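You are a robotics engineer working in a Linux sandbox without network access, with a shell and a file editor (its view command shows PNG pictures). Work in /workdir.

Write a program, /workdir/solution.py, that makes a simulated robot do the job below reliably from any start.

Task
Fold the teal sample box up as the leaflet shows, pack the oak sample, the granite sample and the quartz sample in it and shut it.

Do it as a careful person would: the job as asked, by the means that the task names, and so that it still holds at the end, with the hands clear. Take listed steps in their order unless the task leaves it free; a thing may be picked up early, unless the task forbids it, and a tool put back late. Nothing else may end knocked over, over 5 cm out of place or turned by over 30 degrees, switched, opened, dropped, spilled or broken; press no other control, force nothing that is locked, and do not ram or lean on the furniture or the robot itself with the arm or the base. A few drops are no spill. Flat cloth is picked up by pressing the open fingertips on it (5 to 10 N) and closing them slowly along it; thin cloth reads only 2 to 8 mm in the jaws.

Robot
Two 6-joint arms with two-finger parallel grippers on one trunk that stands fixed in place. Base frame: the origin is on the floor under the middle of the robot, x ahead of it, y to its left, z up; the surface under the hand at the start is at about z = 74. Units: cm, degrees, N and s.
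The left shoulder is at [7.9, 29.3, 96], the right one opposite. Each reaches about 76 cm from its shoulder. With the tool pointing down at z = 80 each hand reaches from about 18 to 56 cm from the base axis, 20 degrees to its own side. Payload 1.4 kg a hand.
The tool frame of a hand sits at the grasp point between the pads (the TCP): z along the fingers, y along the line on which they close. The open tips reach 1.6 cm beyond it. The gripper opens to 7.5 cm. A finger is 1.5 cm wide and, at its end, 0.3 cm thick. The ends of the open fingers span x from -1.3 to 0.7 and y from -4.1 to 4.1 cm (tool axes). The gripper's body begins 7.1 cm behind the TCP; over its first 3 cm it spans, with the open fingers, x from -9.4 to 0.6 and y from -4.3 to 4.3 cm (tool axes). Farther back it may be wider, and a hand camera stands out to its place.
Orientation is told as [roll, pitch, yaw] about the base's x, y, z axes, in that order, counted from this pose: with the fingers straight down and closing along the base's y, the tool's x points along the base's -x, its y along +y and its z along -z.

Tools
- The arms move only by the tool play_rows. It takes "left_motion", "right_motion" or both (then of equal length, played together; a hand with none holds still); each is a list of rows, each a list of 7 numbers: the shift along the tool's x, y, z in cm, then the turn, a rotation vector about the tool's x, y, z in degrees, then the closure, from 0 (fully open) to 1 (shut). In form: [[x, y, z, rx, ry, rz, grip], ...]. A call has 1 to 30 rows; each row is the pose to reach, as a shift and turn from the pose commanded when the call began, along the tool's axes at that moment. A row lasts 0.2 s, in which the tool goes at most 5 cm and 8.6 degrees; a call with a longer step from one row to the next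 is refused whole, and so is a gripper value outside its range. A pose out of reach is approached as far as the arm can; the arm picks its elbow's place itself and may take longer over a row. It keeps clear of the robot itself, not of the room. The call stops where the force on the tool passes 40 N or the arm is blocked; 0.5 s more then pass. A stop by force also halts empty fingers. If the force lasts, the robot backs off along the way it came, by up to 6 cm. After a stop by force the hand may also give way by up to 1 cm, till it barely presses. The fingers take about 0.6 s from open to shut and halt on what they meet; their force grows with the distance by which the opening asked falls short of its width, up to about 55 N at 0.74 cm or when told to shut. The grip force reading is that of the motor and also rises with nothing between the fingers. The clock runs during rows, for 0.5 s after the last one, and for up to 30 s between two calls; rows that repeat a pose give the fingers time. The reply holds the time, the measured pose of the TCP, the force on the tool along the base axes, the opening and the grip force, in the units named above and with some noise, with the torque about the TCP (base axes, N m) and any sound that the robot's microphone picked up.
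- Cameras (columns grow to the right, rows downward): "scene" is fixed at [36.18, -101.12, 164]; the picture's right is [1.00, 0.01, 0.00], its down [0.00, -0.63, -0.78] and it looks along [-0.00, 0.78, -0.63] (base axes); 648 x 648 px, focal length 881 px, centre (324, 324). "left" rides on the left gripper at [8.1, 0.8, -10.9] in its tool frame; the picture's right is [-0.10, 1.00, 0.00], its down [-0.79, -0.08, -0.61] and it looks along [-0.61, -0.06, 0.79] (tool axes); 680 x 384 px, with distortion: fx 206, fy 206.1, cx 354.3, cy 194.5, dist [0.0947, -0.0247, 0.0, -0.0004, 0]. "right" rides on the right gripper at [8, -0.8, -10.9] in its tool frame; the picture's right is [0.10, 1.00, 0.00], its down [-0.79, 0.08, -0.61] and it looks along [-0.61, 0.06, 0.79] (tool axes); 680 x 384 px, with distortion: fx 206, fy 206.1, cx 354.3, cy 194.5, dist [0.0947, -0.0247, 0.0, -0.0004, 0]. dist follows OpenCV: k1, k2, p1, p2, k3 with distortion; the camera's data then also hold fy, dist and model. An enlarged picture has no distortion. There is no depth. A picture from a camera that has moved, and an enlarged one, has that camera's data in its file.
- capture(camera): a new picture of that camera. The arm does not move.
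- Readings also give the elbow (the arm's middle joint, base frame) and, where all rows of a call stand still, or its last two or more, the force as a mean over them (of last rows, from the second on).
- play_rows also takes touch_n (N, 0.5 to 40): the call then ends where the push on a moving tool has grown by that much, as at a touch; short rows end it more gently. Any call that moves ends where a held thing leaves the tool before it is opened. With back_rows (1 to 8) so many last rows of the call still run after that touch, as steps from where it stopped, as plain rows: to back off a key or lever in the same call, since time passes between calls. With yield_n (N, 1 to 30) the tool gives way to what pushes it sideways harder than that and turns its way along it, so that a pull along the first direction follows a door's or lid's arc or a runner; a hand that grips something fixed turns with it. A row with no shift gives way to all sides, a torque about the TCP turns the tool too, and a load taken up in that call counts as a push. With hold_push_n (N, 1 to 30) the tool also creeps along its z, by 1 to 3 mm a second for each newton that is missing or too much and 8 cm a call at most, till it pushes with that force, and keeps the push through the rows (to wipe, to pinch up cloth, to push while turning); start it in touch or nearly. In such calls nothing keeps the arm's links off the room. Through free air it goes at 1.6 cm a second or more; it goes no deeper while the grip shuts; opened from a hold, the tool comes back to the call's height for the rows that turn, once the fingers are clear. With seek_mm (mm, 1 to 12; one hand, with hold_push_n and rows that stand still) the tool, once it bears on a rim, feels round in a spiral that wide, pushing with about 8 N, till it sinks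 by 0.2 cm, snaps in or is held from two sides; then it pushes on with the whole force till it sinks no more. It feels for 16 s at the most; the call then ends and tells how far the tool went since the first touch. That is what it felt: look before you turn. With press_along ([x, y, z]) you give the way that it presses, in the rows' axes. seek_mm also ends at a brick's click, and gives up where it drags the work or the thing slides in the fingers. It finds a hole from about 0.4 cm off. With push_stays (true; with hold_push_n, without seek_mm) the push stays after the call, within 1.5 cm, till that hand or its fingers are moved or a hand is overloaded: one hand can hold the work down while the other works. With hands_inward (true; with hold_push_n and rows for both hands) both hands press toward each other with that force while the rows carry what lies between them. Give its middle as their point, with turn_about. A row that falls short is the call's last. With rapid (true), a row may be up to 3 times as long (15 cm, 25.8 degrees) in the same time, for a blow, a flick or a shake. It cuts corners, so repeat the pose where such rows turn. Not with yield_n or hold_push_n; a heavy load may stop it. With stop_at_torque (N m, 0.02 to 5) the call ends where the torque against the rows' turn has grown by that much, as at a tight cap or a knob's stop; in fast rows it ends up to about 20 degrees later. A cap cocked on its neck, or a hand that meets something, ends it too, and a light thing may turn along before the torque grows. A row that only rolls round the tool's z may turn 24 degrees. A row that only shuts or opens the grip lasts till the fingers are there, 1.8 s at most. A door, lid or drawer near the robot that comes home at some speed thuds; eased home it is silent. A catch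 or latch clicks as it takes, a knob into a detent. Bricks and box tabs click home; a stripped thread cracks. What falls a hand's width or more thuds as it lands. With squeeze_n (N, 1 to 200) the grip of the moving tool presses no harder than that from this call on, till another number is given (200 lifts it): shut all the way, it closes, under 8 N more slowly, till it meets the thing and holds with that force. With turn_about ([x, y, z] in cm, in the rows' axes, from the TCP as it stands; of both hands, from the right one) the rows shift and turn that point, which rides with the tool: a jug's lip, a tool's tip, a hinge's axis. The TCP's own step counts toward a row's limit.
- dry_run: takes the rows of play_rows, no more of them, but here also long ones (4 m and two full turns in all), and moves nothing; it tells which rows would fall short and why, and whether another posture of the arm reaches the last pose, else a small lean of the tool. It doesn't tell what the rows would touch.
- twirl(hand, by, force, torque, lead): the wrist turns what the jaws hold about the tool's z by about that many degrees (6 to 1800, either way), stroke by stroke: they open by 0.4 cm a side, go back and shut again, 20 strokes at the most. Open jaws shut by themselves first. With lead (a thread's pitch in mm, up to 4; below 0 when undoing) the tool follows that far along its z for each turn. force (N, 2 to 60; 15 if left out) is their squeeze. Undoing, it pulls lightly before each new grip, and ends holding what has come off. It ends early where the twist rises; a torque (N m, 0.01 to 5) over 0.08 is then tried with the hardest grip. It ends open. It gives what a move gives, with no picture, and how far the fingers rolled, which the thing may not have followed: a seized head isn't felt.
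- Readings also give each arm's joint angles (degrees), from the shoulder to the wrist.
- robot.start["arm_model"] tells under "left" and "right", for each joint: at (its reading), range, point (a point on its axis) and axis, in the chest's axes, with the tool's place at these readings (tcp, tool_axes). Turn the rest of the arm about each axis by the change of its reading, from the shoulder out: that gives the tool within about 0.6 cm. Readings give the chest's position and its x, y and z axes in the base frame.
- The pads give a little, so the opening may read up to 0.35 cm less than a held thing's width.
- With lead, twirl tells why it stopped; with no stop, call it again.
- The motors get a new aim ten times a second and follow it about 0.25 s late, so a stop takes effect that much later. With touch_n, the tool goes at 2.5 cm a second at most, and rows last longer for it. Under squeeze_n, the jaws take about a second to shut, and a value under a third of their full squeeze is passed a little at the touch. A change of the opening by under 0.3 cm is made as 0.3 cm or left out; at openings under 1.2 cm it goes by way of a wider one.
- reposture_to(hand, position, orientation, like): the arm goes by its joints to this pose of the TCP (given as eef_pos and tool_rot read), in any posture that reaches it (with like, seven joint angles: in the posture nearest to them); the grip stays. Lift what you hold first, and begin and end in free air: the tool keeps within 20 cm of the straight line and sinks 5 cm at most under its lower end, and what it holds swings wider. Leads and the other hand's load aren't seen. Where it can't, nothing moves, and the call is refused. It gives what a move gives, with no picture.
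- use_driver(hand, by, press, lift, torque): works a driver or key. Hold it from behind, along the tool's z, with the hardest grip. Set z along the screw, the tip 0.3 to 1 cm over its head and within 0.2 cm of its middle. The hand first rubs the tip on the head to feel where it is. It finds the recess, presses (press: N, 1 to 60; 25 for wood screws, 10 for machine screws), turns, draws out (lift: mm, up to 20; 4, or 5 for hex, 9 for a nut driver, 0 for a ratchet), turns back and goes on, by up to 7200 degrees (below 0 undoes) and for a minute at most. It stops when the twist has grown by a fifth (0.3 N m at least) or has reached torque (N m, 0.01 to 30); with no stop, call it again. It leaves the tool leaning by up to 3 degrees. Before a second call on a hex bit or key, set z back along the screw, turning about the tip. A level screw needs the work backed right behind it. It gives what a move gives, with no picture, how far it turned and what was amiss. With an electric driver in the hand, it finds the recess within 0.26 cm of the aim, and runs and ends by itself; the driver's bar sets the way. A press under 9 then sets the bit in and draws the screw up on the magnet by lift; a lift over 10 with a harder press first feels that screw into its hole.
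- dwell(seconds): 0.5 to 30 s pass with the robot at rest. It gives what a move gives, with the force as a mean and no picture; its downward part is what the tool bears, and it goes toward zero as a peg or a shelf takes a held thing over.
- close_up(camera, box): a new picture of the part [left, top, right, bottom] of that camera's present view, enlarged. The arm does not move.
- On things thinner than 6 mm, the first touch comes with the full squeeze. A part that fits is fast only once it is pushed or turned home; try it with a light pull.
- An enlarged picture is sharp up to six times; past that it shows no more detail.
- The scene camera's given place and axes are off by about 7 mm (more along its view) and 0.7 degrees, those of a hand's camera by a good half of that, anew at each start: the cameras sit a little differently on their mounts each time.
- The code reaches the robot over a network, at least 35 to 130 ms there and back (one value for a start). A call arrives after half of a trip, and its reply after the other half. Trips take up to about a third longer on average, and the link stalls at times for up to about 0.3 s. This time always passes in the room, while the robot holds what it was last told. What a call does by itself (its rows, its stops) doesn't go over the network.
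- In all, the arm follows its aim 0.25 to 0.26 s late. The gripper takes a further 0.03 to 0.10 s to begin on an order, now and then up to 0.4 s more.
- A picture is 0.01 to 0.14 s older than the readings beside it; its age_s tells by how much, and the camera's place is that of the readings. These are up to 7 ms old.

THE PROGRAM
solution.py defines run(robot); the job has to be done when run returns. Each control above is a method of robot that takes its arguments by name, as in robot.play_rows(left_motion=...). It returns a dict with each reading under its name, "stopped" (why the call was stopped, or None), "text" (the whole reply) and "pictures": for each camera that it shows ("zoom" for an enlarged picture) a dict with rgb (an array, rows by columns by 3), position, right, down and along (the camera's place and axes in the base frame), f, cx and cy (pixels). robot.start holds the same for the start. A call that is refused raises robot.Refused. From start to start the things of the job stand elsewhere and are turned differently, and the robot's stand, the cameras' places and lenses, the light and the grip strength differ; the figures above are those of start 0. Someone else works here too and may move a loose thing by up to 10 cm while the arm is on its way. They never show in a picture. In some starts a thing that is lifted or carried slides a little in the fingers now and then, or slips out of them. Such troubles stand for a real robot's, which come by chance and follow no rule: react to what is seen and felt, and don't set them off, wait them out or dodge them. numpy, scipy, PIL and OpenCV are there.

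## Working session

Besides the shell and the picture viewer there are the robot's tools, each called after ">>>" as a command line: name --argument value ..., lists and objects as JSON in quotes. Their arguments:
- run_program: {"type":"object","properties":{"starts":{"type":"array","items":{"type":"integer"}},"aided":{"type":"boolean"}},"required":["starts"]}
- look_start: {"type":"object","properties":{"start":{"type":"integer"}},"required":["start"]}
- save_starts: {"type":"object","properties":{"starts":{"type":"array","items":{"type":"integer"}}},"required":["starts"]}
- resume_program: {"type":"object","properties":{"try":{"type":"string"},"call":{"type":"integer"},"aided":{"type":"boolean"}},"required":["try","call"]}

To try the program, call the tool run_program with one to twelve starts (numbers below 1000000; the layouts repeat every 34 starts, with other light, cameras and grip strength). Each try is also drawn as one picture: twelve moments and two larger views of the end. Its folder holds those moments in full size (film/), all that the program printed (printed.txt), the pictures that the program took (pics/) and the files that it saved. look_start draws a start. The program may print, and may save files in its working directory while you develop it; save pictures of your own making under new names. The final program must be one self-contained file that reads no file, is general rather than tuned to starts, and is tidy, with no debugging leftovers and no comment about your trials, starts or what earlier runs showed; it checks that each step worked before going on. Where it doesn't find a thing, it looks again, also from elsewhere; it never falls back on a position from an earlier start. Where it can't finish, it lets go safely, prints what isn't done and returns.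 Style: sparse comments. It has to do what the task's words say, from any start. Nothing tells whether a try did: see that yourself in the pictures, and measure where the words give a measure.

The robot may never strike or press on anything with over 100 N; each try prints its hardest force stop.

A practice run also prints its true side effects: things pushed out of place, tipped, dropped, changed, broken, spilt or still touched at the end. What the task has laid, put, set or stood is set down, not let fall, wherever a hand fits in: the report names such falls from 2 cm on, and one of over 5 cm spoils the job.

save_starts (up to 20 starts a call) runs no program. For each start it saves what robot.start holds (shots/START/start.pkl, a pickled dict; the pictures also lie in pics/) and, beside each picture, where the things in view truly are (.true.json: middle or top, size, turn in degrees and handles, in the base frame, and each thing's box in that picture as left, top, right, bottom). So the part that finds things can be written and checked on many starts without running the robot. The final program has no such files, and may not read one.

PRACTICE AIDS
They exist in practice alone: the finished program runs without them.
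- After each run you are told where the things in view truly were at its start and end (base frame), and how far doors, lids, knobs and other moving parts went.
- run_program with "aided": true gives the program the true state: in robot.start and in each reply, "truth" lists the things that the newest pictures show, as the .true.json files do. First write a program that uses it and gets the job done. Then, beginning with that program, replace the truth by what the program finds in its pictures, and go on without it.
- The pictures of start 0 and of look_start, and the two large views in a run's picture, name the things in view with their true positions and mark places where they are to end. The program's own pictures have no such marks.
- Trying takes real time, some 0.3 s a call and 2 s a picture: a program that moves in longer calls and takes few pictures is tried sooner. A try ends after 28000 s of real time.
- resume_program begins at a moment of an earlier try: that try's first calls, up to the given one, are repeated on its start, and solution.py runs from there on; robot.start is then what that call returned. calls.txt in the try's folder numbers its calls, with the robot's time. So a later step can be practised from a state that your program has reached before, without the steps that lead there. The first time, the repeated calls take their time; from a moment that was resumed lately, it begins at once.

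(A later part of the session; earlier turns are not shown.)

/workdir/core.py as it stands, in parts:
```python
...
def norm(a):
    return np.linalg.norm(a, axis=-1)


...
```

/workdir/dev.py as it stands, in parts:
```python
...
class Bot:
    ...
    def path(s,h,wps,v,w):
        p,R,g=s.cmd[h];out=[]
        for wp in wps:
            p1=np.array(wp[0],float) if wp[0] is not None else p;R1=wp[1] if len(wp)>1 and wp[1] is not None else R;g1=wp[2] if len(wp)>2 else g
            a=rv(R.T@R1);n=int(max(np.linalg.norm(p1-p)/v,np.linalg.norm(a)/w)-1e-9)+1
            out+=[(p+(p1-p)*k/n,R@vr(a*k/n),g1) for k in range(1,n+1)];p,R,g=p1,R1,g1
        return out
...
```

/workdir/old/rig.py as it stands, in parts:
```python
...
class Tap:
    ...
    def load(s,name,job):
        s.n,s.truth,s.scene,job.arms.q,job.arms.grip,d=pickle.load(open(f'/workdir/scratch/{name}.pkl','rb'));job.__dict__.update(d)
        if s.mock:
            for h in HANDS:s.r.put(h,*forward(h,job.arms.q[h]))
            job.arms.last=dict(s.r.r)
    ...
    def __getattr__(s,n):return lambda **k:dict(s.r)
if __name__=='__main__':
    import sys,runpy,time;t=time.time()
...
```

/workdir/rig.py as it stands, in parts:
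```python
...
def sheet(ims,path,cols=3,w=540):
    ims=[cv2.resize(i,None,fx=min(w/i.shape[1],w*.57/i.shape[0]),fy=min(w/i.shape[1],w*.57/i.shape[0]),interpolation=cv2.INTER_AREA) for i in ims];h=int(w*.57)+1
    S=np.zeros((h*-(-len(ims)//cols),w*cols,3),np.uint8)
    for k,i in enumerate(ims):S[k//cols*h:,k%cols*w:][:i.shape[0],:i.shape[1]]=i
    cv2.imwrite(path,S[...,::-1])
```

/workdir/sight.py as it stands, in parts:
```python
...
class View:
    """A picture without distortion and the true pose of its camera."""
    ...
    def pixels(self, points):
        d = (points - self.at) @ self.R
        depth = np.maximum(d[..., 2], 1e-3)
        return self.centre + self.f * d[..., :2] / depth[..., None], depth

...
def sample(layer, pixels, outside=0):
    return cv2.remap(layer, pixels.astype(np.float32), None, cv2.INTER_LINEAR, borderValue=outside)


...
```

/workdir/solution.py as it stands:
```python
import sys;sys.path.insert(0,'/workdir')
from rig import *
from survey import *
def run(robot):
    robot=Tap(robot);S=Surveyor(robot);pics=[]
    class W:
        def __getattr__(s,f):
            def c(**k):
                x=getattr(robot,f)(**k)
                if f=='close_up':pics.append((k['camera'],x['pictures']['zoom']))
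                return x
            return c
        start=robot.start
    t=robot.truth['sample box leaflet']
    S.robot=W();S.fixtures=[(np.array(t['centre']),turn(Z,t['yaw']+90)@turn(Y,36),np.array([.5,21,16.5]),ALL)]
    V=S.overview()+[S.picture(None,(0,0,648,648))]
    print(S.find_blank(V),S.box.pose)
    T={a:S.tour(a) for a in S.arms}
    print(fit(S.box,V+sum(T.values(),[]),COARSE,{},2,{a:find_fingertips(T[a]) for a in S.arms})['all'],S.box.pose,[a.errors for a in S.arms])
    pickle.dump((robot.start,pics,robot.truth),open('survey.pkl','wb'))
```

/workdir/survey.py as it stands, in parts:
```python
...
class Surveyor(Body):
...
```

>>> run_program --starts '[17,20,10,5,30,0]' --aided true

```text
start 17: the program ran to its end; ended at 70 s after 47 calls; force stops 0; side effects: none; picture: runs/062_start17/film.png
truly, at the start (base frame, cm): teal sample box middle [30.0, -0.3, 74.1], turned 167.0 degrees; oak sample middle [33.2, 30.7, 75.0], turned -88.0 degrees; teal sample box inside top [30.0, -0.5, 74.3], turned 167.0 degrees; granite sample middle [33.9, -54.9, 75.0], turned 175.0 degrees; quartz sample middle [54.7, -50.4, 75.0], turned 96.0 degrees; teal sample box left lid wing middle [35.9, -23.3, 74.1], turned to 0.0 degrees (shut 90.0, open 0.0); teal sample box lid flap middle [22.9, -29.8, 74.1], turned to 0.0 degrees (shut 90.0, open 0.0); teal sample box lid middle [25.2, -20.5, 74.1], turned to 0.0 degrees (shut 90.0, open 0.0); teal sample box left back ear middle [39.3, -13.4, 74.1], turned to 0.0 degrees (shut 90.0, open 0.0); teal sample box back wall middle [27.5, -10.6, 74.1], turned to -0.0 degrees (shut 90.0, open 0.0); teal sample box inner wall middle [33.8, 15.4, 74.1], turned to 0.0 degrees (shut 90.0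, open 0.0); teal sample box wall top middle [33.1, 12.8, 74.1], turned to -0.0 degrees (shut 90.0, open 0.0); teal sample box right front ear middle [20.7, 13.0, 74.1], turned to -0.0 degrees (shut 90.0, open 0.0); teal sample box front wall middle [32.5, 10.0, 74.1], turned to -0.0 degrees (shut 90.0, open 0.0); teal sample box left side middle [41.8, -3.1, 74.1], turned to 0.0 degrees (shut 90.0, open 0.0); sample box leaflet middle [58.6, -2.5, 87.3], turned -99.0 degrees
truly, at the end (base frame, cm): teal sample box middle [30.0, -0.3, 74.1], turned 167.0 degrees; oak sample middle [33.2, 30.7, 75.0], turned -88.0 degrees; teal sample box inside top [30.0, -0.5, 74.3], turned 167.0 degrees; granite sample middle [33.9, -54.9, 75.0], turned 175.0 degrees; quartz sample middle [54.7, -50.4, 75.0], turned 96.0 degrees; teal sample box left lid wing middle [35.9, -23.3, 74.1], turned to 0.0 degrees (shut 90.0, open 0.0); teal sample box lid flap middle [22.9, -29.8, 74.1], turned to 0.0 degrees (shut 90.0, open 0.0); teal sample box lid middle [25.2, -20.5, 74.1], turned to 0.0 degrees (shut 90.0, open 0.0); teal sample box inner wall middle [33.8, 15.4, 74.1], turned to 0.0 degrees (shut 90.0, open 0.0); teal sample box left back ear middle [39.3, -13.4, 74.1], turned to 0.0 degrees (shut 90.0, open 0.0); teal sample box wall top middle [33.1, 12.8, 74.1], turned to -0.0 degrees (shut 90.0, open 0.0); teal sample box front wall middle [32.5, 10.0, 74.1], turned to -0.0 degrees (shut 90.0, open 0.0); teal sample box back wall middle [27.5, -10.6, 74.1], turned to -0.0 degrees (shut 90.0, open 0.0); teal sample box right front ear middle [20.7, 13.0, 74.1], turned to -0.0 degrees (shut 90.0, open 0.0); teal sample box left front ear middle [44.3, 7.3, 74.1], turned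 to -0.0 degrees (shut 90.0, open 0.0); teal sample box left side middle [41.8, -3.1, 74.1], turned to 0.0 degrees (shut 90.0, open 0.0)
truly, parts that move: teal sample box left lid wing turns from 90 (shut) to 0 (open) degrees: 0 at the start, 0 to 0 on the way, 0 at the end; teal sample box lid flap turns from 90 (shut) to 0 (open) degrees: 0 at the start, 0 to 0 on the way, 0 at the end; teal sample box lid turns from 90 (shut) to 0 (open) degrees: 0 at the start, 0 to 0 on the way, 0 at the end; teal sample box left back ear turns from 90 (shut) to 0 (open) degrees: 0 at the start, 0 to 0 on the way, 0 at the end; teal sample box back wall turns from 90 (shut) to 0 (open) degrees: -0 at the start, -0 to -0 on the way, -0 at the end; teal sample box inner wall turns from 90 (shut) to 0 (open) degrees: 0 at the start, 0 to 0 on the way, 0 at the end; teal sample box wall top turns from 90 (shut) to 0 (open) degrees: -0 at the start, -0 to -0 on the way, -0 at the end; teal sample box right front ear turns from 90 (shut) to 0 (open) degrees: -0 at the start, -0 to -0 on the way, -0 at the end
  blank [(np.float64(0.05166404197856442), array([ 27.6,  -4.5, 136.1])), (np.float64(0.1853769712120304), array([ 23.9, -14.8, 346.1]))]
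0.18380584315959514 [ 24.  -14.9 346.5]
0.15191086628281125 [ 25.3 -14.2 345. ] [array([-1.6, -0.2, -0.2, -2.1,  0.1, -1.9,  0.4,  0.7, -0.3,  0.1, -0.2, -0.3,  0. , -0.2,  0.4]), array([ 1.3,  0.3,  0.2, -0.8,  0.3,  1.9, -0.7, -0.8, -0.1, -0.3,  0. ,  0.2, -0.1, -0.1, -0.1])]

start 20: the program crashed; ended at 0 s after 0 calls; force stops 0; side effects: none; picture: runs/062_start20/film.png
truly, at the start (base frame, cm): teal sample box middle [50.4, -12.8, 74.1], turned -34.0 degrees; oak sample middle [46.7, 26.6, 75.0], turned 48.0 degrees; teal sample box inside top [50.5, -12.7, 74.3], turned -34.0 degrees; granite sample middle [49.9, -46.5, 75.0], turned 25.0 degrees; quartz sample middle [64.9, -45.1, 75.0], turned 69.0 degrees; teal sample box left side middle [40.3, -6.1, 74.1], turned to 0.0 degrees (shut 90.0, open 0.0); teal sample box left back ear middle [46.2, 2.7, 74.1], turned to 0.0 degrees (shut 90.0, open 0.0); teal sample box left front ear middle [34.3, -15.1, 74.1], turned to -0.0 degrees (shut 90.0, open 0.0); teal sample box left lid wing middle [52.8, 10.8, 74.1], turned to 0.0 degrees (shut 90.0, open 0.0); teal sample box back wall middle [56.3, -4.0, 74.1], turned to -0.0 degrees (shut 90.0, open 0.0); teal sample box front wall middle [44.5, -21.7, 74.1], turned to -0.0 degrees (shut 90.0, open 0.0); teal sample box wall top middle [42.9, -24.0, 74.1], turned to -0.0 degrees (shut 90.0, open 0.0); teal sample box inner wall middle [41.4, -26.3, 74.1], turned to -0.0 degrees (shut 90.0, open 0.0); teal sample box lid middle [61.9, 4.4, 74.1], turned to 0.0 degrees (shut 90.0, open 0.0)
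truly, at the end (base frame, cm): teal sample box middle [50.4, -12.8, 74.1], turned -34.0 degrees; oak sample middle [46.7, 26.6, 75.0], turned 48.0 degrees; teal sample box inside top [50.5, -12.7, 74.3], turned -34.0 degrees; granite sample middle [49.9, -46.5, 75.0], turned 25.0 degrees; quartz sample middle [64.9, -45.1, 75.0], turned 69.0 degrees; teal sample box left side middle [40.3, -6.1, 74.1], turned to 0.0 degrees (shut 90.0, open 0.0); teal sample box left back ear middle [46.2, 2.7, 74.1], turned to 0.0 degrees (shut 90.0, open 0.0); teal sample box left front ear middle [34.3, -15.1, 74.1], turned to -0.0 degrees (shut 90.0, open 0.0); teal sample box left lid wing middle [52.8, 10.8, 74.1], turned to 0.0 degrees (shut 90.0, open 0.0); teal sample box back wall middle [56.3, -4.0, 74.1], turned to -0.0 degrees (shut 90.0, open 0.0); teal sample box front wall middle [44.5, -21.7, 74.1], turned to -0.0 degrees (shut 90.0, open 0.0); teal sample box wall top middle [42.9, -24.0, 74.1], turned to -0.0 degrees (shut 90.0, open 0.0); teal sample box inner wall middle [41.4, -26.3, 74.1], turned to -0.0 degrees (shut 90.0, open 0.0); teal sample box lid middle [61.9, 4.4, 74.1], turned to 0.0 degrees (shut 90.0, open 0.0)
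truly, parts that move: teal sample box left side turns from 90 (shut) to 0 (open) degrees: 0 at the start, 0 to 0 on the way, 0 at the end; teal sample box left back ear turns from 90 (shut) to 0 (open) degrees: 0 at the start, 0 to 0 on the way, 0 at the end; teal sample box left front ear turns from 90 (shut) to 0 (open) degrees: -0 at the start, -0 to -0 on the way, -0 at the end; teal sample box left lid wing turns from 90 (shut) to 0 (open) degrees: 0 at the start, 0 to 0 on the way, 0 at the end; teal sample box back wall turns from 90 (shut) to 0 (open) degrees: -0 at the start, -0 to -0 on the way, -0 at the end; teal sample box front wall turns from 90 (shut) to 0 (open) degrees: -0 at the start, -0 to -0 on the way, -0 at the end; teal sample box wall top turns from 90 (shut) to 0 (open) degrees: -0 at the start, -0 to -0 on the way, -0 at the end; teal sample box inner wall turns from 90 (shut) to 0 (open) degrees: -0 at the start, -0 to -0 on the way, -0 at the end
Traceback (most recent call last):
  File "solution.py", line 14, in run
    t=robot.truth['sample box leaflet']
      ~~~~~~~~~~~^^^^^^^^^^^^^^^^^^^^^^
KeyError: 'sample box leaflet'

start 10: the program crashed; ended at 0 s after 0 calls; force stops 0; side effects: none; picture: runs/062_start10/film.png
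truly, at the start (base frame, cm): teal sample box middle [50.1, 4.7, 74.1], turned 176.0 degrees; oak sample middle [66.2, 42.7, 75.0], turned 101.0 degrees; teal sample box inside top [50.1, 4.5, 74.3], turned 176.0 degrees; granite sample middle [37.7, -41.6, 75.0], turned -104.0 degrees; quartz sample middle [61.4, -46.9, 75.0], turned -101.0 degrees; teal sample box right front ear middle [38.7, 16.2, 74.1], turned to -0.0 degrees (shut 90.0, open 0.0); teal sample box right side middle [38.0, 5.5, 74.1], turned to 0.0 degrees (shut 90.0, open 0.0); teal sample box right lid wing middle [37.7, -15.6, 74.1], turned to 0.0 degrees (shut 90.0, open 0.0); teal sample box right back ear middle [37.4, -5.1, 74.1], turned to 0.0 degrees (shut 90.0, open 0.0); teal sample box front wall middle [50.8, 15.3, 74.1], turned to -0.0 degrees (shut 90.0, open 0.0); teal sample box wall top middle [51.0, 18.1, 74.1], turned to -0.0 degrees (shut 90.0, open 0.0); teal sample box lid middle [48.8, -16.0, 74.1], turned to 0.0 degrees (shut 90.0, open 0.0); teal sample box inner wall middle [51.2, 20.8, 74.1], turned to 0.0 degrees (shut 90.0, open 0.0); teal sample box lid flap middle [48.2, -25.6, 74.1], turned to 0.0 degrees (shut 90.0, open 0.0); teal sample box back wall middle [49.4, -5.9, 74.1], turned to -0.0 degrees (shut 90.0, open 0.0); teal sample box left front ear middle [62.9, 14.6, 74.1], turned to -0.0 degrees (shut 90.0, open 0.0)
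truly, at the end (base frame, cm): teal sample box middle [50.1, 4.7, 74.1], turned 176.0 degrees; oak sample middle [66.2, 42.7, 75.0], turned 101.0 degrees; teal sample box inside top [50.1, 4.5, 74.3], turned 176.0 degrees; granite sample middle [37.7, -41.6, 75.0], turned -104.0 degrees; quartz sample middle [61.4, -46.9, 75.0], turned -101.0 degrees; teal sample box right front ear middle [38.7, 16.2, 74.1], turned to -0.0 degrees (shut 90.0, open 0.0); teal sample box right side middle [38.0, 5.5, 74.1], turned to 0.0 degrees (shut 90.0, open 0.0); teal sample box right lid wing middle [37.7, -15.6, 74.1], turned to 0.0 degrees (shut 90.0, open 0.0); teal sample box right back ear middle [37.4, -5.1, 74.1], turned to 0.0 degrees (shut 90.0, open 0.0); teal sample box front wall middle [50.8, 15.3, 74.1], turned to -0.0 degrees (shut 90.0, open 0.0); teal sample box wall top middle [51.0, 18.1, 74.1], turned to -0.0 degrees (shut 90.0, open 0.0); teal sample box lid middle [48.8, -16.0, 74.1], turned to 0.0 degrees (shut 90.0, open 0.0); teal sample box inner wall middle [51.2, 20.8, 74.1], turned to 0.0 degrees (shut 90.0, open 0.0); teal sample box lid flap middle [48.2, -25.6, 74.1], turned to 0.0 degrees (shut 90.0, open 0.0); teal sample box back wall middle [49.4, -5.9, 74.1], turned to -0.0 degrees (shut 90.0, open 0.0); teal sample box left front ear middle [62.9, 14.6, 74.1], turned to -0.0 degrees (shut 90.0, open 0.0)
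truly, parts that move: teal sample box right front ear turns from 90 (shut) to 0 (open) degrees: -0 at the start, -0 to -0 on the way, -0 at the end; teal sample box right side turns from 90 (shut) to 0 (open) degrees: 0 at the start, 0 to 0 on the way, 0 at the end; teal sample box right lid wing turns from 90 (shut) to 0 (open) degrees: 0 at the start, 0 to 0 on the way, 0 at the end; teal sample box right back ear turns from 90 (shut) to 0 (open) degrees: 0 at the start, 0 to 0 on the way, 0 at the end; teal sample box front wall turns from 90 (shut) to 0 (open) degrees: -0 at the start, -0 to -0 on the way, -0 at the end; teal sample box wall top turns from 90 (shut) to 0 (open) degrees: -0 at the start, -0 to -0 on the way, -0 at the end; teal sample box lid turns from 90 (shut) to 0 (open) degrees: 0 at the start, 0 to 0 on the way, 0 at the end; teal sample box inner wall turns from 90 (shut) to 0 (open) degrees: 0 at the start, 0 to 0 on the way, 0 at the end
Traceback (most recent call last):
  File "solution.py", line 14, in run
    t=robot.truth['sample box leaflet']
      ~~~~~~~~~~~^^^^^^^^^^^^^^^^^^^^^^
KeyError: 'sample box leaflet'

start 5: the program crashed; ended at 0 s after 0 calls; force stops 0; side effects: none; picture: runs/062_start5/film.png
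truly, at the start (base frame, cm): teal sample box middle [36.0, 3.3, 74.1], turned 34.0 degrees; oak sample middle [51.1, 39.6, 75.0], turned -116.0 degrees; teal sample box inside top [35.9, 3.4, 74.3], turned 34.0 degrees; granite sample middle [28.7, -29.3, 75.0], turned -96.0 degrees; quartz sample middle [19.8, -26.9, 75.0], turned 119.0 degrees; teal sample box left front ear middle [31.9, -12.4, 74.1], turned to -0.0 degrees (shut 90.0, open 0.0); teal sample box left side middle [25.9, -3.5, 74.1], turned to 0.0 degrees (shut 90.0, open 0.0); teal sample box back wall middle [30.0, 12.1, 74.1], turned to -0.0 degrees (shut 90.0, open 0.0); teal sample box front wall middle [41.9, -5.5, 74.1], turned to -0.0 degrees (shut 90.0, open 0.0); teal sample box wall top middle [43.5, -7.8, 74.1], turned to -0.0 degrees (shut 90.0, open 0.0); teal sample box inner wall middle [45.0, -10.1, 74.1], turned to -0.0 degrees (shut 90.0, open 0.0); teal sample box lid middle [24.4, 20.5, 74.1], turned to -0.0 degrees (shut 90.0, open 0.0); teal sample box right back ear middle [40.1, 18.8, 74.1], turned to 0.0 degrees (shut 90.0, open 0.0); teal sample box right lid wing middle [33.4, 26.9, 74.1], turned to 0.0 degrees (shut 90.0, open 0.0); teal sample box left back ear middle [20.0, 5.3, 74.1], turned to 0.0 degrees (shut 90.0, open 0.0); teal sample box left lid wing middle [15.0, 14.5, 74.1], turned to 0.0 degrees (shut 90.0, open 0.0)
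truly, at the end (base frame, cm): teal sample box middle [36.0, 3.3, 74.1], turned 34.0 degrees; oak sample middle [51.1, 39.6, 75.0], turned -116.0 degrees; teal sample box inside top [35.9, 3.4, 74.3], turned 34.0 degrees; granite sample middle [28.7, -29.3, 75.0], turned -96.0 degrees; quartz sample middle [19.8, -26.9, 75.0], turned 119.0 degrees; teal sample box left front ear middle [31.9, -12.4, 74.1], turned to -0.0 degrees (shut 90.0, open 0.0); teal sample box left side middle [25.9, -3.5, 74.1], turned to 0.0 degrees (shut 90.0, open 0.0); teal sample box back wall middle [30.0, 12.1, 74.1], turned to -0.0 degrees (shut 90.0, open 0.0); teal sample box front wall middle [41.9, -5.5, 74.1], turned to -0.0 degrees (shut 90.0, open 0.0); teal sample box wall top middle [43.5, -7.8, 74.1], turned to -0.0 degrees (shut 90.0, open 0.0); teal sample box inner wall middle [45.0, -10.1, 74.1], turned to -0.0 degrees (shut 90.0, open 0.0); teal sample box lid middle [24.4, 20.5, 74.1], turned to -0.0 degrees (shut 90.0, open 0.0); teal sample box right back ear middle [40.1, 18.8, 74.1], turned to 0.0 degrees (shut 90.0, open 0.0); teal sample box right lid wing middle [33.4, 26.9, 74.1], turned to 0.0 degrees (shut 90.0, open 0.0); teal sample box left back ear middle [20.0, 5.3, 74.1], turned to 0.0 degrees (shut 90.0, open 0.0); teal sample box left lid wing middle [15.0, 14.5, 74.1], turned to 0.0 degrees (shut 90.0, open 0.0)
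truly, parts that move: teal sample box left front ear turns from 90 (shut) to 0 (open) degrees: -0 at the start, -0 to -0 on the way, -0 at the end; teal sample box left side turns from 90 (shut) to 0 (open) degrees: 0 at the start, 0 to 0 on the way, 0 at the end; teal sample box back wall turns from 90 (shut) to 0 (open) degrees: -0 at the start, -0 to -0 on the way, -0 at the end; teal sample box front wall turns from 90 (shut) to 0 (open) degrees: -0 at the start, -0 to -0 on the way, -0 at the end; teal sample box wall top turns from 90 (shut) to 0 (open) degrees: -0 at the start, -0 to -0 on the way, -0 at the end; teal sample box inner wall turns from 90 (shut) to 0 (open) degrees: -0 at the start, -0 to -0 on the way, -0 at the end; teal sample box lid turns from 90 (shut) to 0 (open) degrees: -0 at the start, -0 to -0 on the way, -0 at the end; teal sample box right back ear turns from 90 (shut) to 0 (open) degrees: 0 at the start, 0 to 0 on the way, 0 at the end
Traceback (most recent call last):
  File "solution.py", line 14, in run
    t=robot.truth['sample box leaflet']
      ~~~~~~~~~~~^^^^^^^^^^^^^^^^^^^^^^
KeyError: 'sample box leaflet'

start 30: the program crashed; ended at 0 s after 0 calls; force stops 0; side effects: none; picture: runs/062_start30/film.png
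truly, at the start (base frame, cm): teal sample box middle [50.4, 7.5, 74.1], turned 14.0 degrees; oak sample middle [38.5, 47.4, 75.0], turned -53.0 degrees; teal sample box inside top [50.4, 7.7, 74.3], turned 14.0 degrees; granite sample middle [36.9, -26.4, 75.0], turned -96.0 degrees; quartz sample middle [66.6, -29.9, 75.0], turned -113.0 degrees; teal sample box left back ear middle [36.1, 14.9, 74.1], turned to 0.0 degrees (shut 90.0, open 0.0); teal sample box left front ear middle [41.3, -5.8, 74.1], turned to -0.0 degrees (shut 90.0, open 0.0); teal sample box left side middle [38.7, 4.6, 74.1], turned to 0.0 degrees (shut 90.0, open 0.0); teal sample box left lid wing middle [34.5, 25.3, 74.1], turned to 0.0 degrees (shut 90.0, open 0.0); teal sample box back wall middle [47.8, 17.9, 74.1], turned to -0.0 degrees (shut 90.0, open 0.0); teal sample box lid middle [45.4, 27.6, 74.1], turned to 0.0 degrees (shut 90.0, open 0.0); teal sample box front wall middle [53.0, -2.8, 74.1], turned to -0.0 degrees (shut 90.0, open 0.0); teal sample box wall top middle [53.7, -5.5, 74.1], turned to -0.0 degrees (shut 90.0, open 0.0); teal sample box inner wall middle [54.3, -8.1, 74.1], turned to 0.0 degrees (shut 90.0, open 0.0); teal sample box lid flap middle [43.0, 37.0, 74.1], turned to 0.0 degrees (shut 90.0, open 0.0); teal sample box right back ear middle [59.6, 20.7, 74.1], turned to 0.0 degrees (shut 90.0, open 0.0)
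truly, at the end (base frame, cm): teal sample box middle [50.4, 7.5, 74.1], turned 14.0 degrees; oak sample middle [38.5, 47.4, 75.0], turned -53.0 degrees; teal sample box inside top [50.4, 7.7, 74.3], turned 14.0 degrees; granite sample middle [36.9, -26.4, 75.0], turned -96.0 degrees; quartz sample middle [66.6, -29.9, 75.0], turned -113.0 degrees; teal sample box left back ear middle [36.1, 14.9, 74.1], turned to 0.0 degrees (shut 90.0, open 0.0); teal sample box left front ear middle [41.3, -5.8, 74.1], turned to -0.0 degrees (shut 90.0, open 0.0); teal sample box left side middle [38.7, 4.6, 74.1], turned to 0.0 degrees (shut 90.0, open 0.0); teal sample box left lid wing middle [34.5, 25.3, 74.1], turned to 0.0 degrees (shut 90.0, open 0.0); teal sample box back wall middle [47.8, 17.9, 74.1], turned to -0.0 degrees (shut 90.0, open 0.0); teal sample box lid middle [45.4, 27.6, 74.1], turned to 0.0 degrees (shut 90.0, open 0.0); teal sample box front wall middle [53.0, -2.8, 74.1], turned to -0.0 degrees (shut 90.0, open 0.0); teal sample box wall top middle [53.7, -5.5, 74.1], turned to -0.0 degrees (shut 90.0, open 0.0); teal sample box inner wall middle [54.3, -8.1, 74.1], turned to 0.0 degrees (shut 90.0, open 0.0); teal sample box lid flap middle [43.0, 37.0, 74.1], turned to 0.0 degrees (shut 90.0, open 0.0); teal sample box right back ear middle [59.6, 20.7, 74.1], turned to 0.0 degrees (shut 90.0, open 0.0)
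truly, parts that move: teal sample box left back ear turns from 90 (shut) to 0 (open) degrees: 0 at the start, 0 to 0 on the way, 0 at the end; teal sample box left front ear turns from 90 (shut) to 0 (open) degrees: -0 at the start, -0 to -0 on the way, -0 at the end; teal sample box left side turns from 90 (shut) to 0 (open) degrees: 0 at the start, 0 to 0 on the way, 0 at the end; teal sample box left lid wing turns from 90 (shut) to 0 (open) degrees: 0 at the start, 0 to 0 on the way, 0 at the end; teal sample box back wall turns from 90 (shut) to 0 (open) degrees: -0 at the start, -0 to -0 on the way, -0 at the end; teal sample box lid turns from 90 (shut) to 0 (open) degrees: 0 at the start, 0 to 0 on the way, 0 at the end; teal sample box front wall turns from 90 (shut) to 0 (open) degrees: -0 at the start, -0 to -0 on the way, -0 at the end; teal sample box wall top turns from 90 (shut) to 0 (open) degrees: -0 at the start, -0 to -0 on the way, -0 at the end
Traceback (most recent call last):
  File "solution.py", line 14, in run
    t=robot.truth['sample box leaflet']
      ~~~~~~~~~~~^^^^^^^^^^^^^^^^^^^^^^
KeyError: 'sample box leaflet'

start 0: the program crashed; ended at 0 s after 0 calls; force stops 0; side effects: none; picture: runs/062_start0/film.png
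truly, at the start (base frame, cm): teal sample box middle [34.8, 3.0, 74.1], turned 23.0 degrees; oak sample middle [28.7, 38.4, 75.0], turned 162.0 degrees; teal sample box inside top [34.7, 3.1, 74.3], turned 23.0 degrees; granite sample middle [32.6, -36.1, 75.0], turned -40.0 degrees; quartz sample middle [52.7, -23.9, 75.0], turned -162.0 degrees; teal sample box right back ear middle [41.7, 17.5, 74.1], turned to 0.0 degrees (shut 90.0, open 0.0); teal sample box back wall middle [30.6, 12.7, 74.1], turned to -0.0 degrees (shut 90.0, open 0.0); teal sample box right lid wing middle [36.6, 26.7, 74.1], turned to 0.0 degrees (shut 90.0, open 0.0); teal sample box lid middle [26.6, 22.0, 74.1], turned to 0.0 degrees (shut 90.0, open 0.0); teal sample box left front ear middle [28.0, -11.7, 74.1], turned to -0.0 degrees (shut 90.0, open 0.0); teal sample box right side middle [45.9, 7.8, 74.1], turned to 0.0 degrees (shut 90.0, open 0.0); teal sample box inner wall middle [41.2, -11.8, 74.1], turned to -0.0 degrees (shut 90.0, open 0.0); teal sample box wall top middle [40.1, -9.3, 74.1], turned to -0.0 degrees (shut 90.0, open 0.0); teal sample box front wall middle [39.0, -6.8, 74.1], turned to -0.0 degrees (shut 90.0, open 0.0); teal sample box lid flap middle [22.7, 30.9, 74.1], turned to 0.0 degrees (shut 90.0, open 0.0); teal sample box left back ear middle [19.5, 7.9, 74.1], turned to 0.0 degrees (shut 90.0, open 0.0)
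truly, at the end (base frame, cm): teal sample box middle [34.8, 3.0, 74.1], turned 23.0 degrees; oak sample middle [28.7, 38.4, 75.0], turned 162.0 degrees; teal sample box inside top [34.7, 3.1, 74.3], turned 23.0 degrees; granite sample middle [32.6, -36.1, 75.0], turned -40.0 degrees; quartz sample middle [52.7, -23.9, 75.0], turned -162.0 degrees; teal sample box right back ear middle [41.7, 17.5, 74.1], turned to 0.0 degrees (shut 90.0, open 0.0); teal sample box back wall middle [30.6, 12.7, 74.1], turned to -0.0 degrees (shut 90.0, open 0.0); teal sample box right lid wing middle [36.6, 26.7, 74.1], turned to 0.0 degrees (shut 90.0, open 0.0); teal sample box lid middle [26.6, 22.0, 74.1], turned to 0.0 degrees (shut 90.0, open 0.0); teal sample box left front ear middle [28.0, -11.7, 74.1], turned to -0.0 degrees (shut 90.0, open 0.0); teal sample box right side middle [45.9, 7.8, 74.1], turned to 0.0 degrees (shut 90.0, open 0.0); teal sample box inner wall middle [41.2, -11.8, 74.1], turned to -0.0 degrees (shut 90.0, open 0.0); teal sample box wall top middle [40.1, -9.3, 74.1], turned to -0.0 degrees (shut 90.0, open 0.0); teal sample box front wall middle [39.0, -6.8, 74.1], turned to -0.0 degrees (shut 90.0, open 0.0); teal sample box lid flap middle [22.7, 30.9, 74.1], turned to 0.0 degrees (shut 90.0, open 0.0); teal sample box left back ear middle [19.5, 7.9, 74.1], turned to 0.0 degrees (shut 90.0, open 0.0)
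truly, parts that move: teal sample box right back ear turns from 90 (shut) to 0 (open) degrees: 0 at the start, 0 to 0 on the way, 0 at the end; teal sample box back wall turns from 90 (shut) to 0 (open) degrees: -0 at the start, -0 to -0 on the way, -0 at the end; teal sample box right lid wing turns from 90 (shut) to 0 (open) degrees: 0 at the start, 0 to 0 on the way, 0 at the end; teal sample box lid turns from 90 (shut) to 0 (open) degrees: 0 at the start, 0 to 0 on the way, 0 at the end; teal sample box left front ear turns from 90 (shut) to 0 (open) degrees: -0 at the start, -0 to -0 on the way, -0 at the end; teal sample box right side turns from 90 (shut) to 0 (open) degrees: 0 at the start, 0 to 0 on the way, 0 at the end; teal sample box inner wall turns from 90 (shut) to 0 (open) degrees: -0 at the start, -0 to -0 on the way, -0 at the end; teal sample box wall top turns from 90 (shut) to 0 (open) degrees: -0 at the start, -0 to -0 on the way, -0 at the end
Traceback (most recent call last):
  File "solution.py", line 14, in run
    t=robot.truth['sample box leaflet']
      ~~~~~~~~~~~^^^^^^^^^^^^^^^^^^^^^^
KeyError: 'sample box leaflet'
```

```bash
cd /workdir && ls runs/062_start17 runs/062_start17/pics | head -50 && python - <<'E'
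import sys;sys.path.insert(0,'/workdir')
from rig import *
st,pics,truth=pickle.load(open('runs/062_start17/survey.pkl','rb'))
print([(c,p['rgb'].shape) for c,p in pics])
sheet([p['rgb'] for c,p in pics[:16]],'scratch/m.png',4,400)
E
```

```text
runs/062_start17:
calls.txt
film
film.png
pics
printed.txt
solution.py
survey.pkl

runs/062_start17/pics:
000_left.json
000_left.png
000_right.json
000_right.png
000_scene.json
000_scene.png
002_zoom.json
002_zoom.png
003_zoom.json
003_zoom.png
004_zoom.json
004_zoom.png
005_zoom.json
005_zoom.png
007_zoom.json
007_zoom.png
008_zoom.json
008_zoom.png
009_zoom.json
009_zoom.png
010_zoom.json
010_zoom.png
013_zoom.json
013_zoom.png
014_zoom.json
014_zoom.png
015_zoom.json
015_zoom.png
016_zoom.json
016_zoom.png
018_zoom.json
018_zoom.png
021_zoom.json
021_zoom.png
023_zoom.json
023_zoom.png
026_zoom.json
026_zoom.png
029_zoom.json
029_zoom.png
[('left', (385, 680, 3)), ('left', (385, 680, 3)), ('right', (385, 680, 3)), ('right', (385, 680, 3)), ('left', (385, 680, 3)), ('left', (385, 680, 3)), ('right', (385, 680, 3)), ('right', (385, 680, 3)), ('left', (385, 680, 3)), ('left', (385, 680, 3)), ('right', (385, 680, 3)), ('right', (385, 680, 3)), ('scene', (648, 648, 3)), ('left', (385, 680, 3)), ('left', (385, 680, 3)), ('left', (385, 680, 3)), ('left', (385, 680, 3)), ('left', (385, 680, 3)), ('left', (385, 680, 3)), ('left', (385, 680, 3)), ('right', (385, 680, 3)), ('right', (385, 680, 3)), ('right', (385, 680, 3)), ('right', (385, 680, 3)), ('right', (385, 680, 3)), ('right', (385, 680, 3)), ('right', (385, 680, 3))]
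```

View /workdir/scratch/m.png

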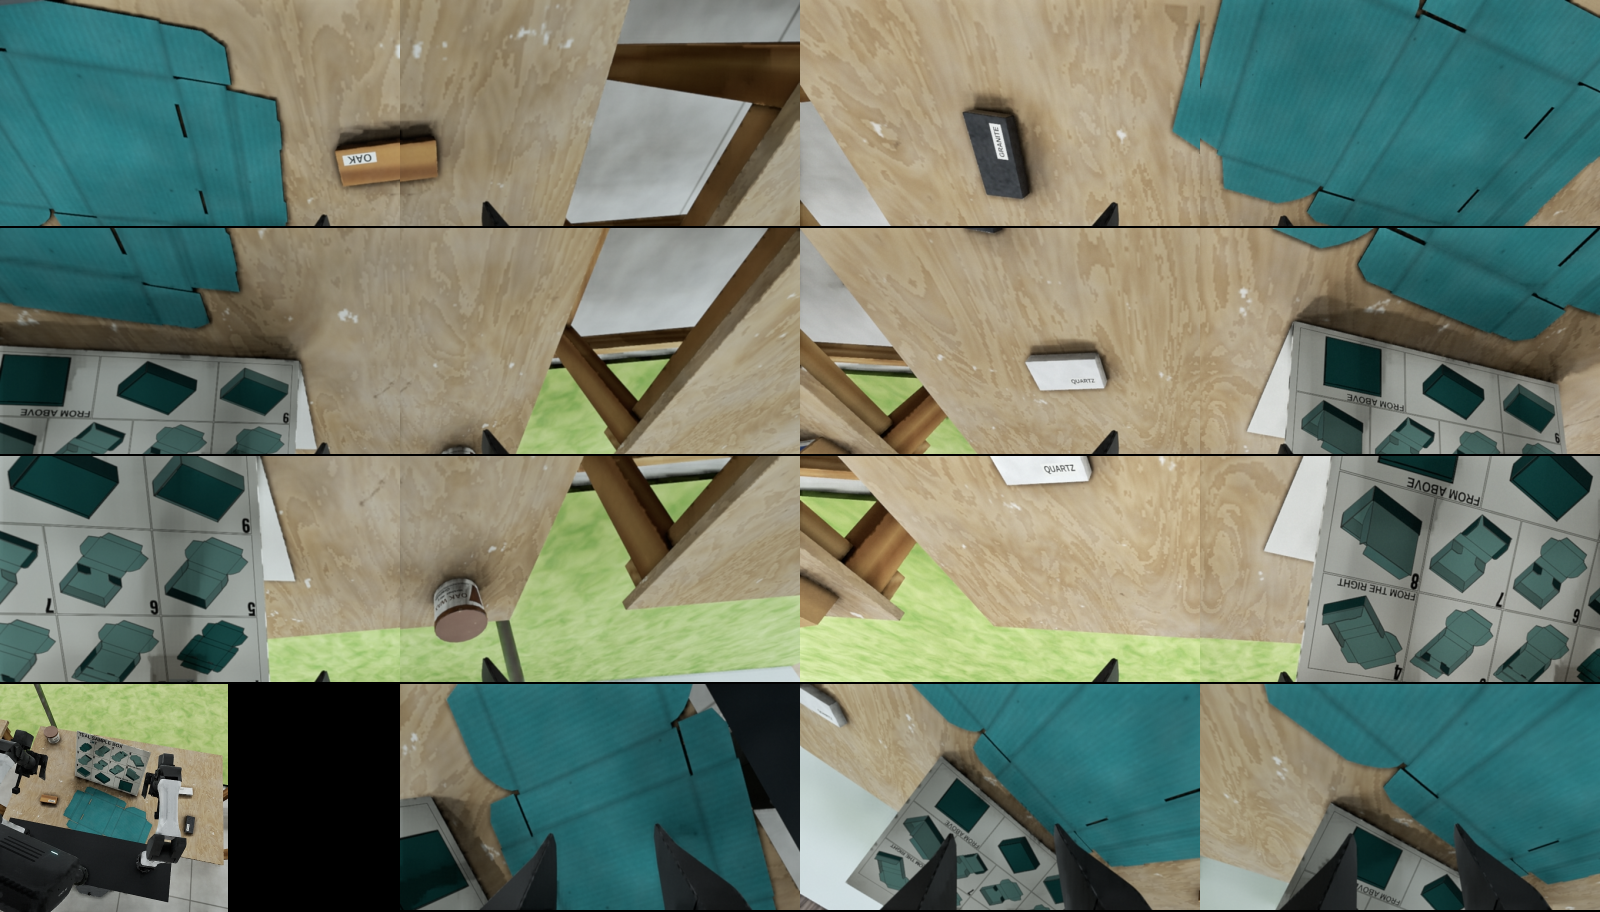

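```bash
cd /workdir && cat > scratch/t10.py <<'E'
import sys;sys.path.insert(0,'/workdir')
from rig import *
from survey import *
def load(path):
    st,pics,truth=pickle.load(open(path,'rb'))
    S=Surveyor(type('R',(),{'start':st})());A={a.name:a for a in S.arms}
    return S,[View(p,A.get(c)) for c,p in pics],truth
if __name__=='__main__':
    S,V,truth=load(sys.argv[1])
    P=np.stack(np.meshgrid(np.arange(95,5,-.25),np.arange(70,-80,-.25),indexing='ij'),-1);P=np.concatenate([P,np.full(P.shape[:2]+(1,),74.)],-1)
    acc=0;W=1e-9;T=0
    for v in V[:13]:
        px,d=v.pixels(P);w=sample(np.ones(v.light.shape,np.float32),px)*((v.at[2]-74)/norm(P-v.at))**4*(1 if v.arm else .2)
        acc=acc+sample(v.smooth,px)*w[...,None];W=W+w;T=T+sample(v.teal,px)*w
    cv2.imwrite('scratch/m.png',np.hstack([(acc/W[...,None])[...,::-1],np.repeat((T/W)[...,None]*200+50,3,2)]))
    print([ (round(float(np.percentile(v.teal,90)),2),round(float(v.hidden.mean()),2)) for v in V[:13]])
E
python scratch/t10.py runs/062_start17/survey.pkl
```

```text
[(1.0, 0.02), (0.04, 0.11), (-0.01, 0.03), (1.0, 0.0), (1.0, 0.0), (0.03, 0.04), (-0.13, 0.01), (1.0, 0.01), (1.0, 0.0), (-0.06, 0.03), (-0.11, 0.02), (0.52, 0.0), (0.17, 0.29)][ WARN:0@0.779] global loadsave.cpp:1063 imwrite_ Unsupported depth image for selected encoder is fallbacked to CV_8U.
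```

View /workdir/scratch/m.png

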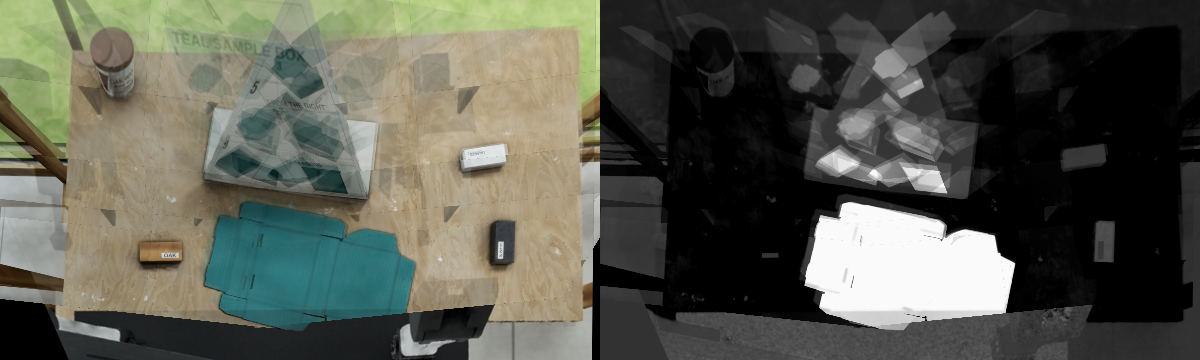

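```bash
cd /workdir && cat > scratch/t11.py <<'E'
import sys;sys.path.insert(0,'/workdir')
from rig import *
np.set_printoptions(precision=2)
rows={k:[] for k in('oak','granite','quartz','wood')};crops={k:[] for k in rows}
for n in range(34):
    st=pickle.load(open(f'shots/{n}/start.pkl','rb'))
    T={t['name']:t for c in('scene','left','right') for t in json.load(open(f'shots/{n}/pics/000_{c}.true.json'))['things']}
    if 'sample box leaflet' in T:print(n,T['sample box leaflet']['centre'],T['sample box leaflet']['size'],T['sample box leaflet']['yaw'])
    for c in('left','right'):
        p=st['pictures'][c];im=p['rgb'].astype(float)
        s=im.sum(-1)+12;warm=(im[...,0]-im[...,2])/s;gr=(im[...,1]-(im[...,0]+im[...,2])/2)/s
        m=(warm>.07)&(warm<.27)&(abs(gr)<.04)&(s>150);m[200:]=0
        if m.sum()<500:continue
        wood=np.median(im[m],0);rows['wood'].append([wood.sum(),(wood[0]-wood[2])/wood.sum(),(wood[1]-(wood[0]+wood[2])/2)/wood.sum()])
        for t in json.load(open(f'shots/{n}/pics/000_{c}.true.json'))['things']:
            k=t['name'].split()[0]
            if k in rows:
                l,tp,r,b=t['box']
                if b>190 or r-l<14 or b-tp<14:continue
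                x,y=(l+r)//2,(tp+b)//2;h=max(2,min(r-l,b-tp)//4);c_=np.median(im[max(y-h,0):y+h,max(x-h,0):x+h].reshape(-1,3),0)
                L=np.log((c_+4)/(wood+4));rows[k].append([L.mean(),L[0]-L[2],L[1]-(L[0]+L[2])/2])
                crops[k].append(cv2.resize(cv2.getRectSubPix(p['rgb'],(100,100),(float(x),float(y))),(120,120)))
for k,r in rows.items():print(k,len(r),'\n',np.percentile(r,[0,10,50,90,100],axis=0).T)
S=np.zeros((480,120*13,3),np.uint8)
for i,im in enumerate(crops['oak'][:26]+crops['granite'][:13]+crops['quartz'][:13]):S[i//13*120:,i%13*120:][:120,:120]=im
cv2.imwrite('scratch/m.png',S[...,::-1])
E
python scratch/t11.py
```

```text
numpy/_core/fromnumeric.py:3860: RuntimeWarning: Mean of empty slice.
  return _methods._mean(a, axis=axis, dtype=dtype,
numpy/_core/_methods.py:136: RuntimeWarning: invalid value encountered in divide
  ret = um.true_divide(
Traceback (most recent call last):
  File "/workdir/scratch/t11.py", line 18, in <module>
    l,tp,r,b=t['box']
             ~^^^^^^^
KeyError: 'box'
```

View /workdir/scratch/m.png

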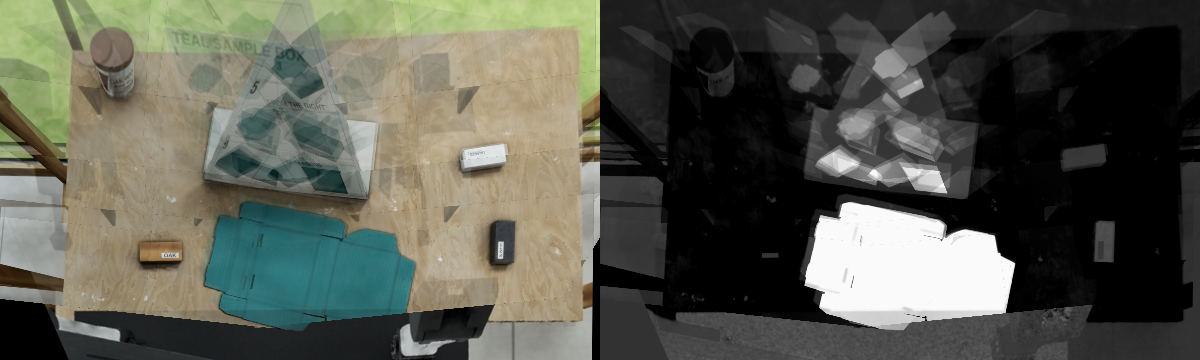

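```bash
cd /workdir && sed -i "s/if k in rows:/if k in rows and 'box' in t:/" scratch/t11.py && python -W ignore scratch/t11.py
```

```text
17 [58.6, -2.5, 87.3] [42.0, 19.3, 26.5] -99.0
oak 23 
 [[nan nan nan nan nan]
 [nan nan nan nan nan]
 [nan nan nan nan nan]]
granite 42 
 [[-1.11 -0.99 -0.79 -0.2  -0.01]
 [-0.53 -0.48 -0.45 -0.39 -0.21]
 [-0.07 -0.06 -0.05 -0.04 -0.03]]
quartz 9 
 [[ 0.03  0.27  0.45  0.52  0.54]
 [-0.36 -0.36 -0.33 -0.25  0.  ]
 [-0.05 -0.04 -0.03 -0.02  0.01]]
wood 68 
 [[233.   343.   395.   473.3  527.  ]
 [  0.08   0.09   0.11   0.15   0.2 ]
 [ -0.02   0.     0.01   0.02   0.02]]
```

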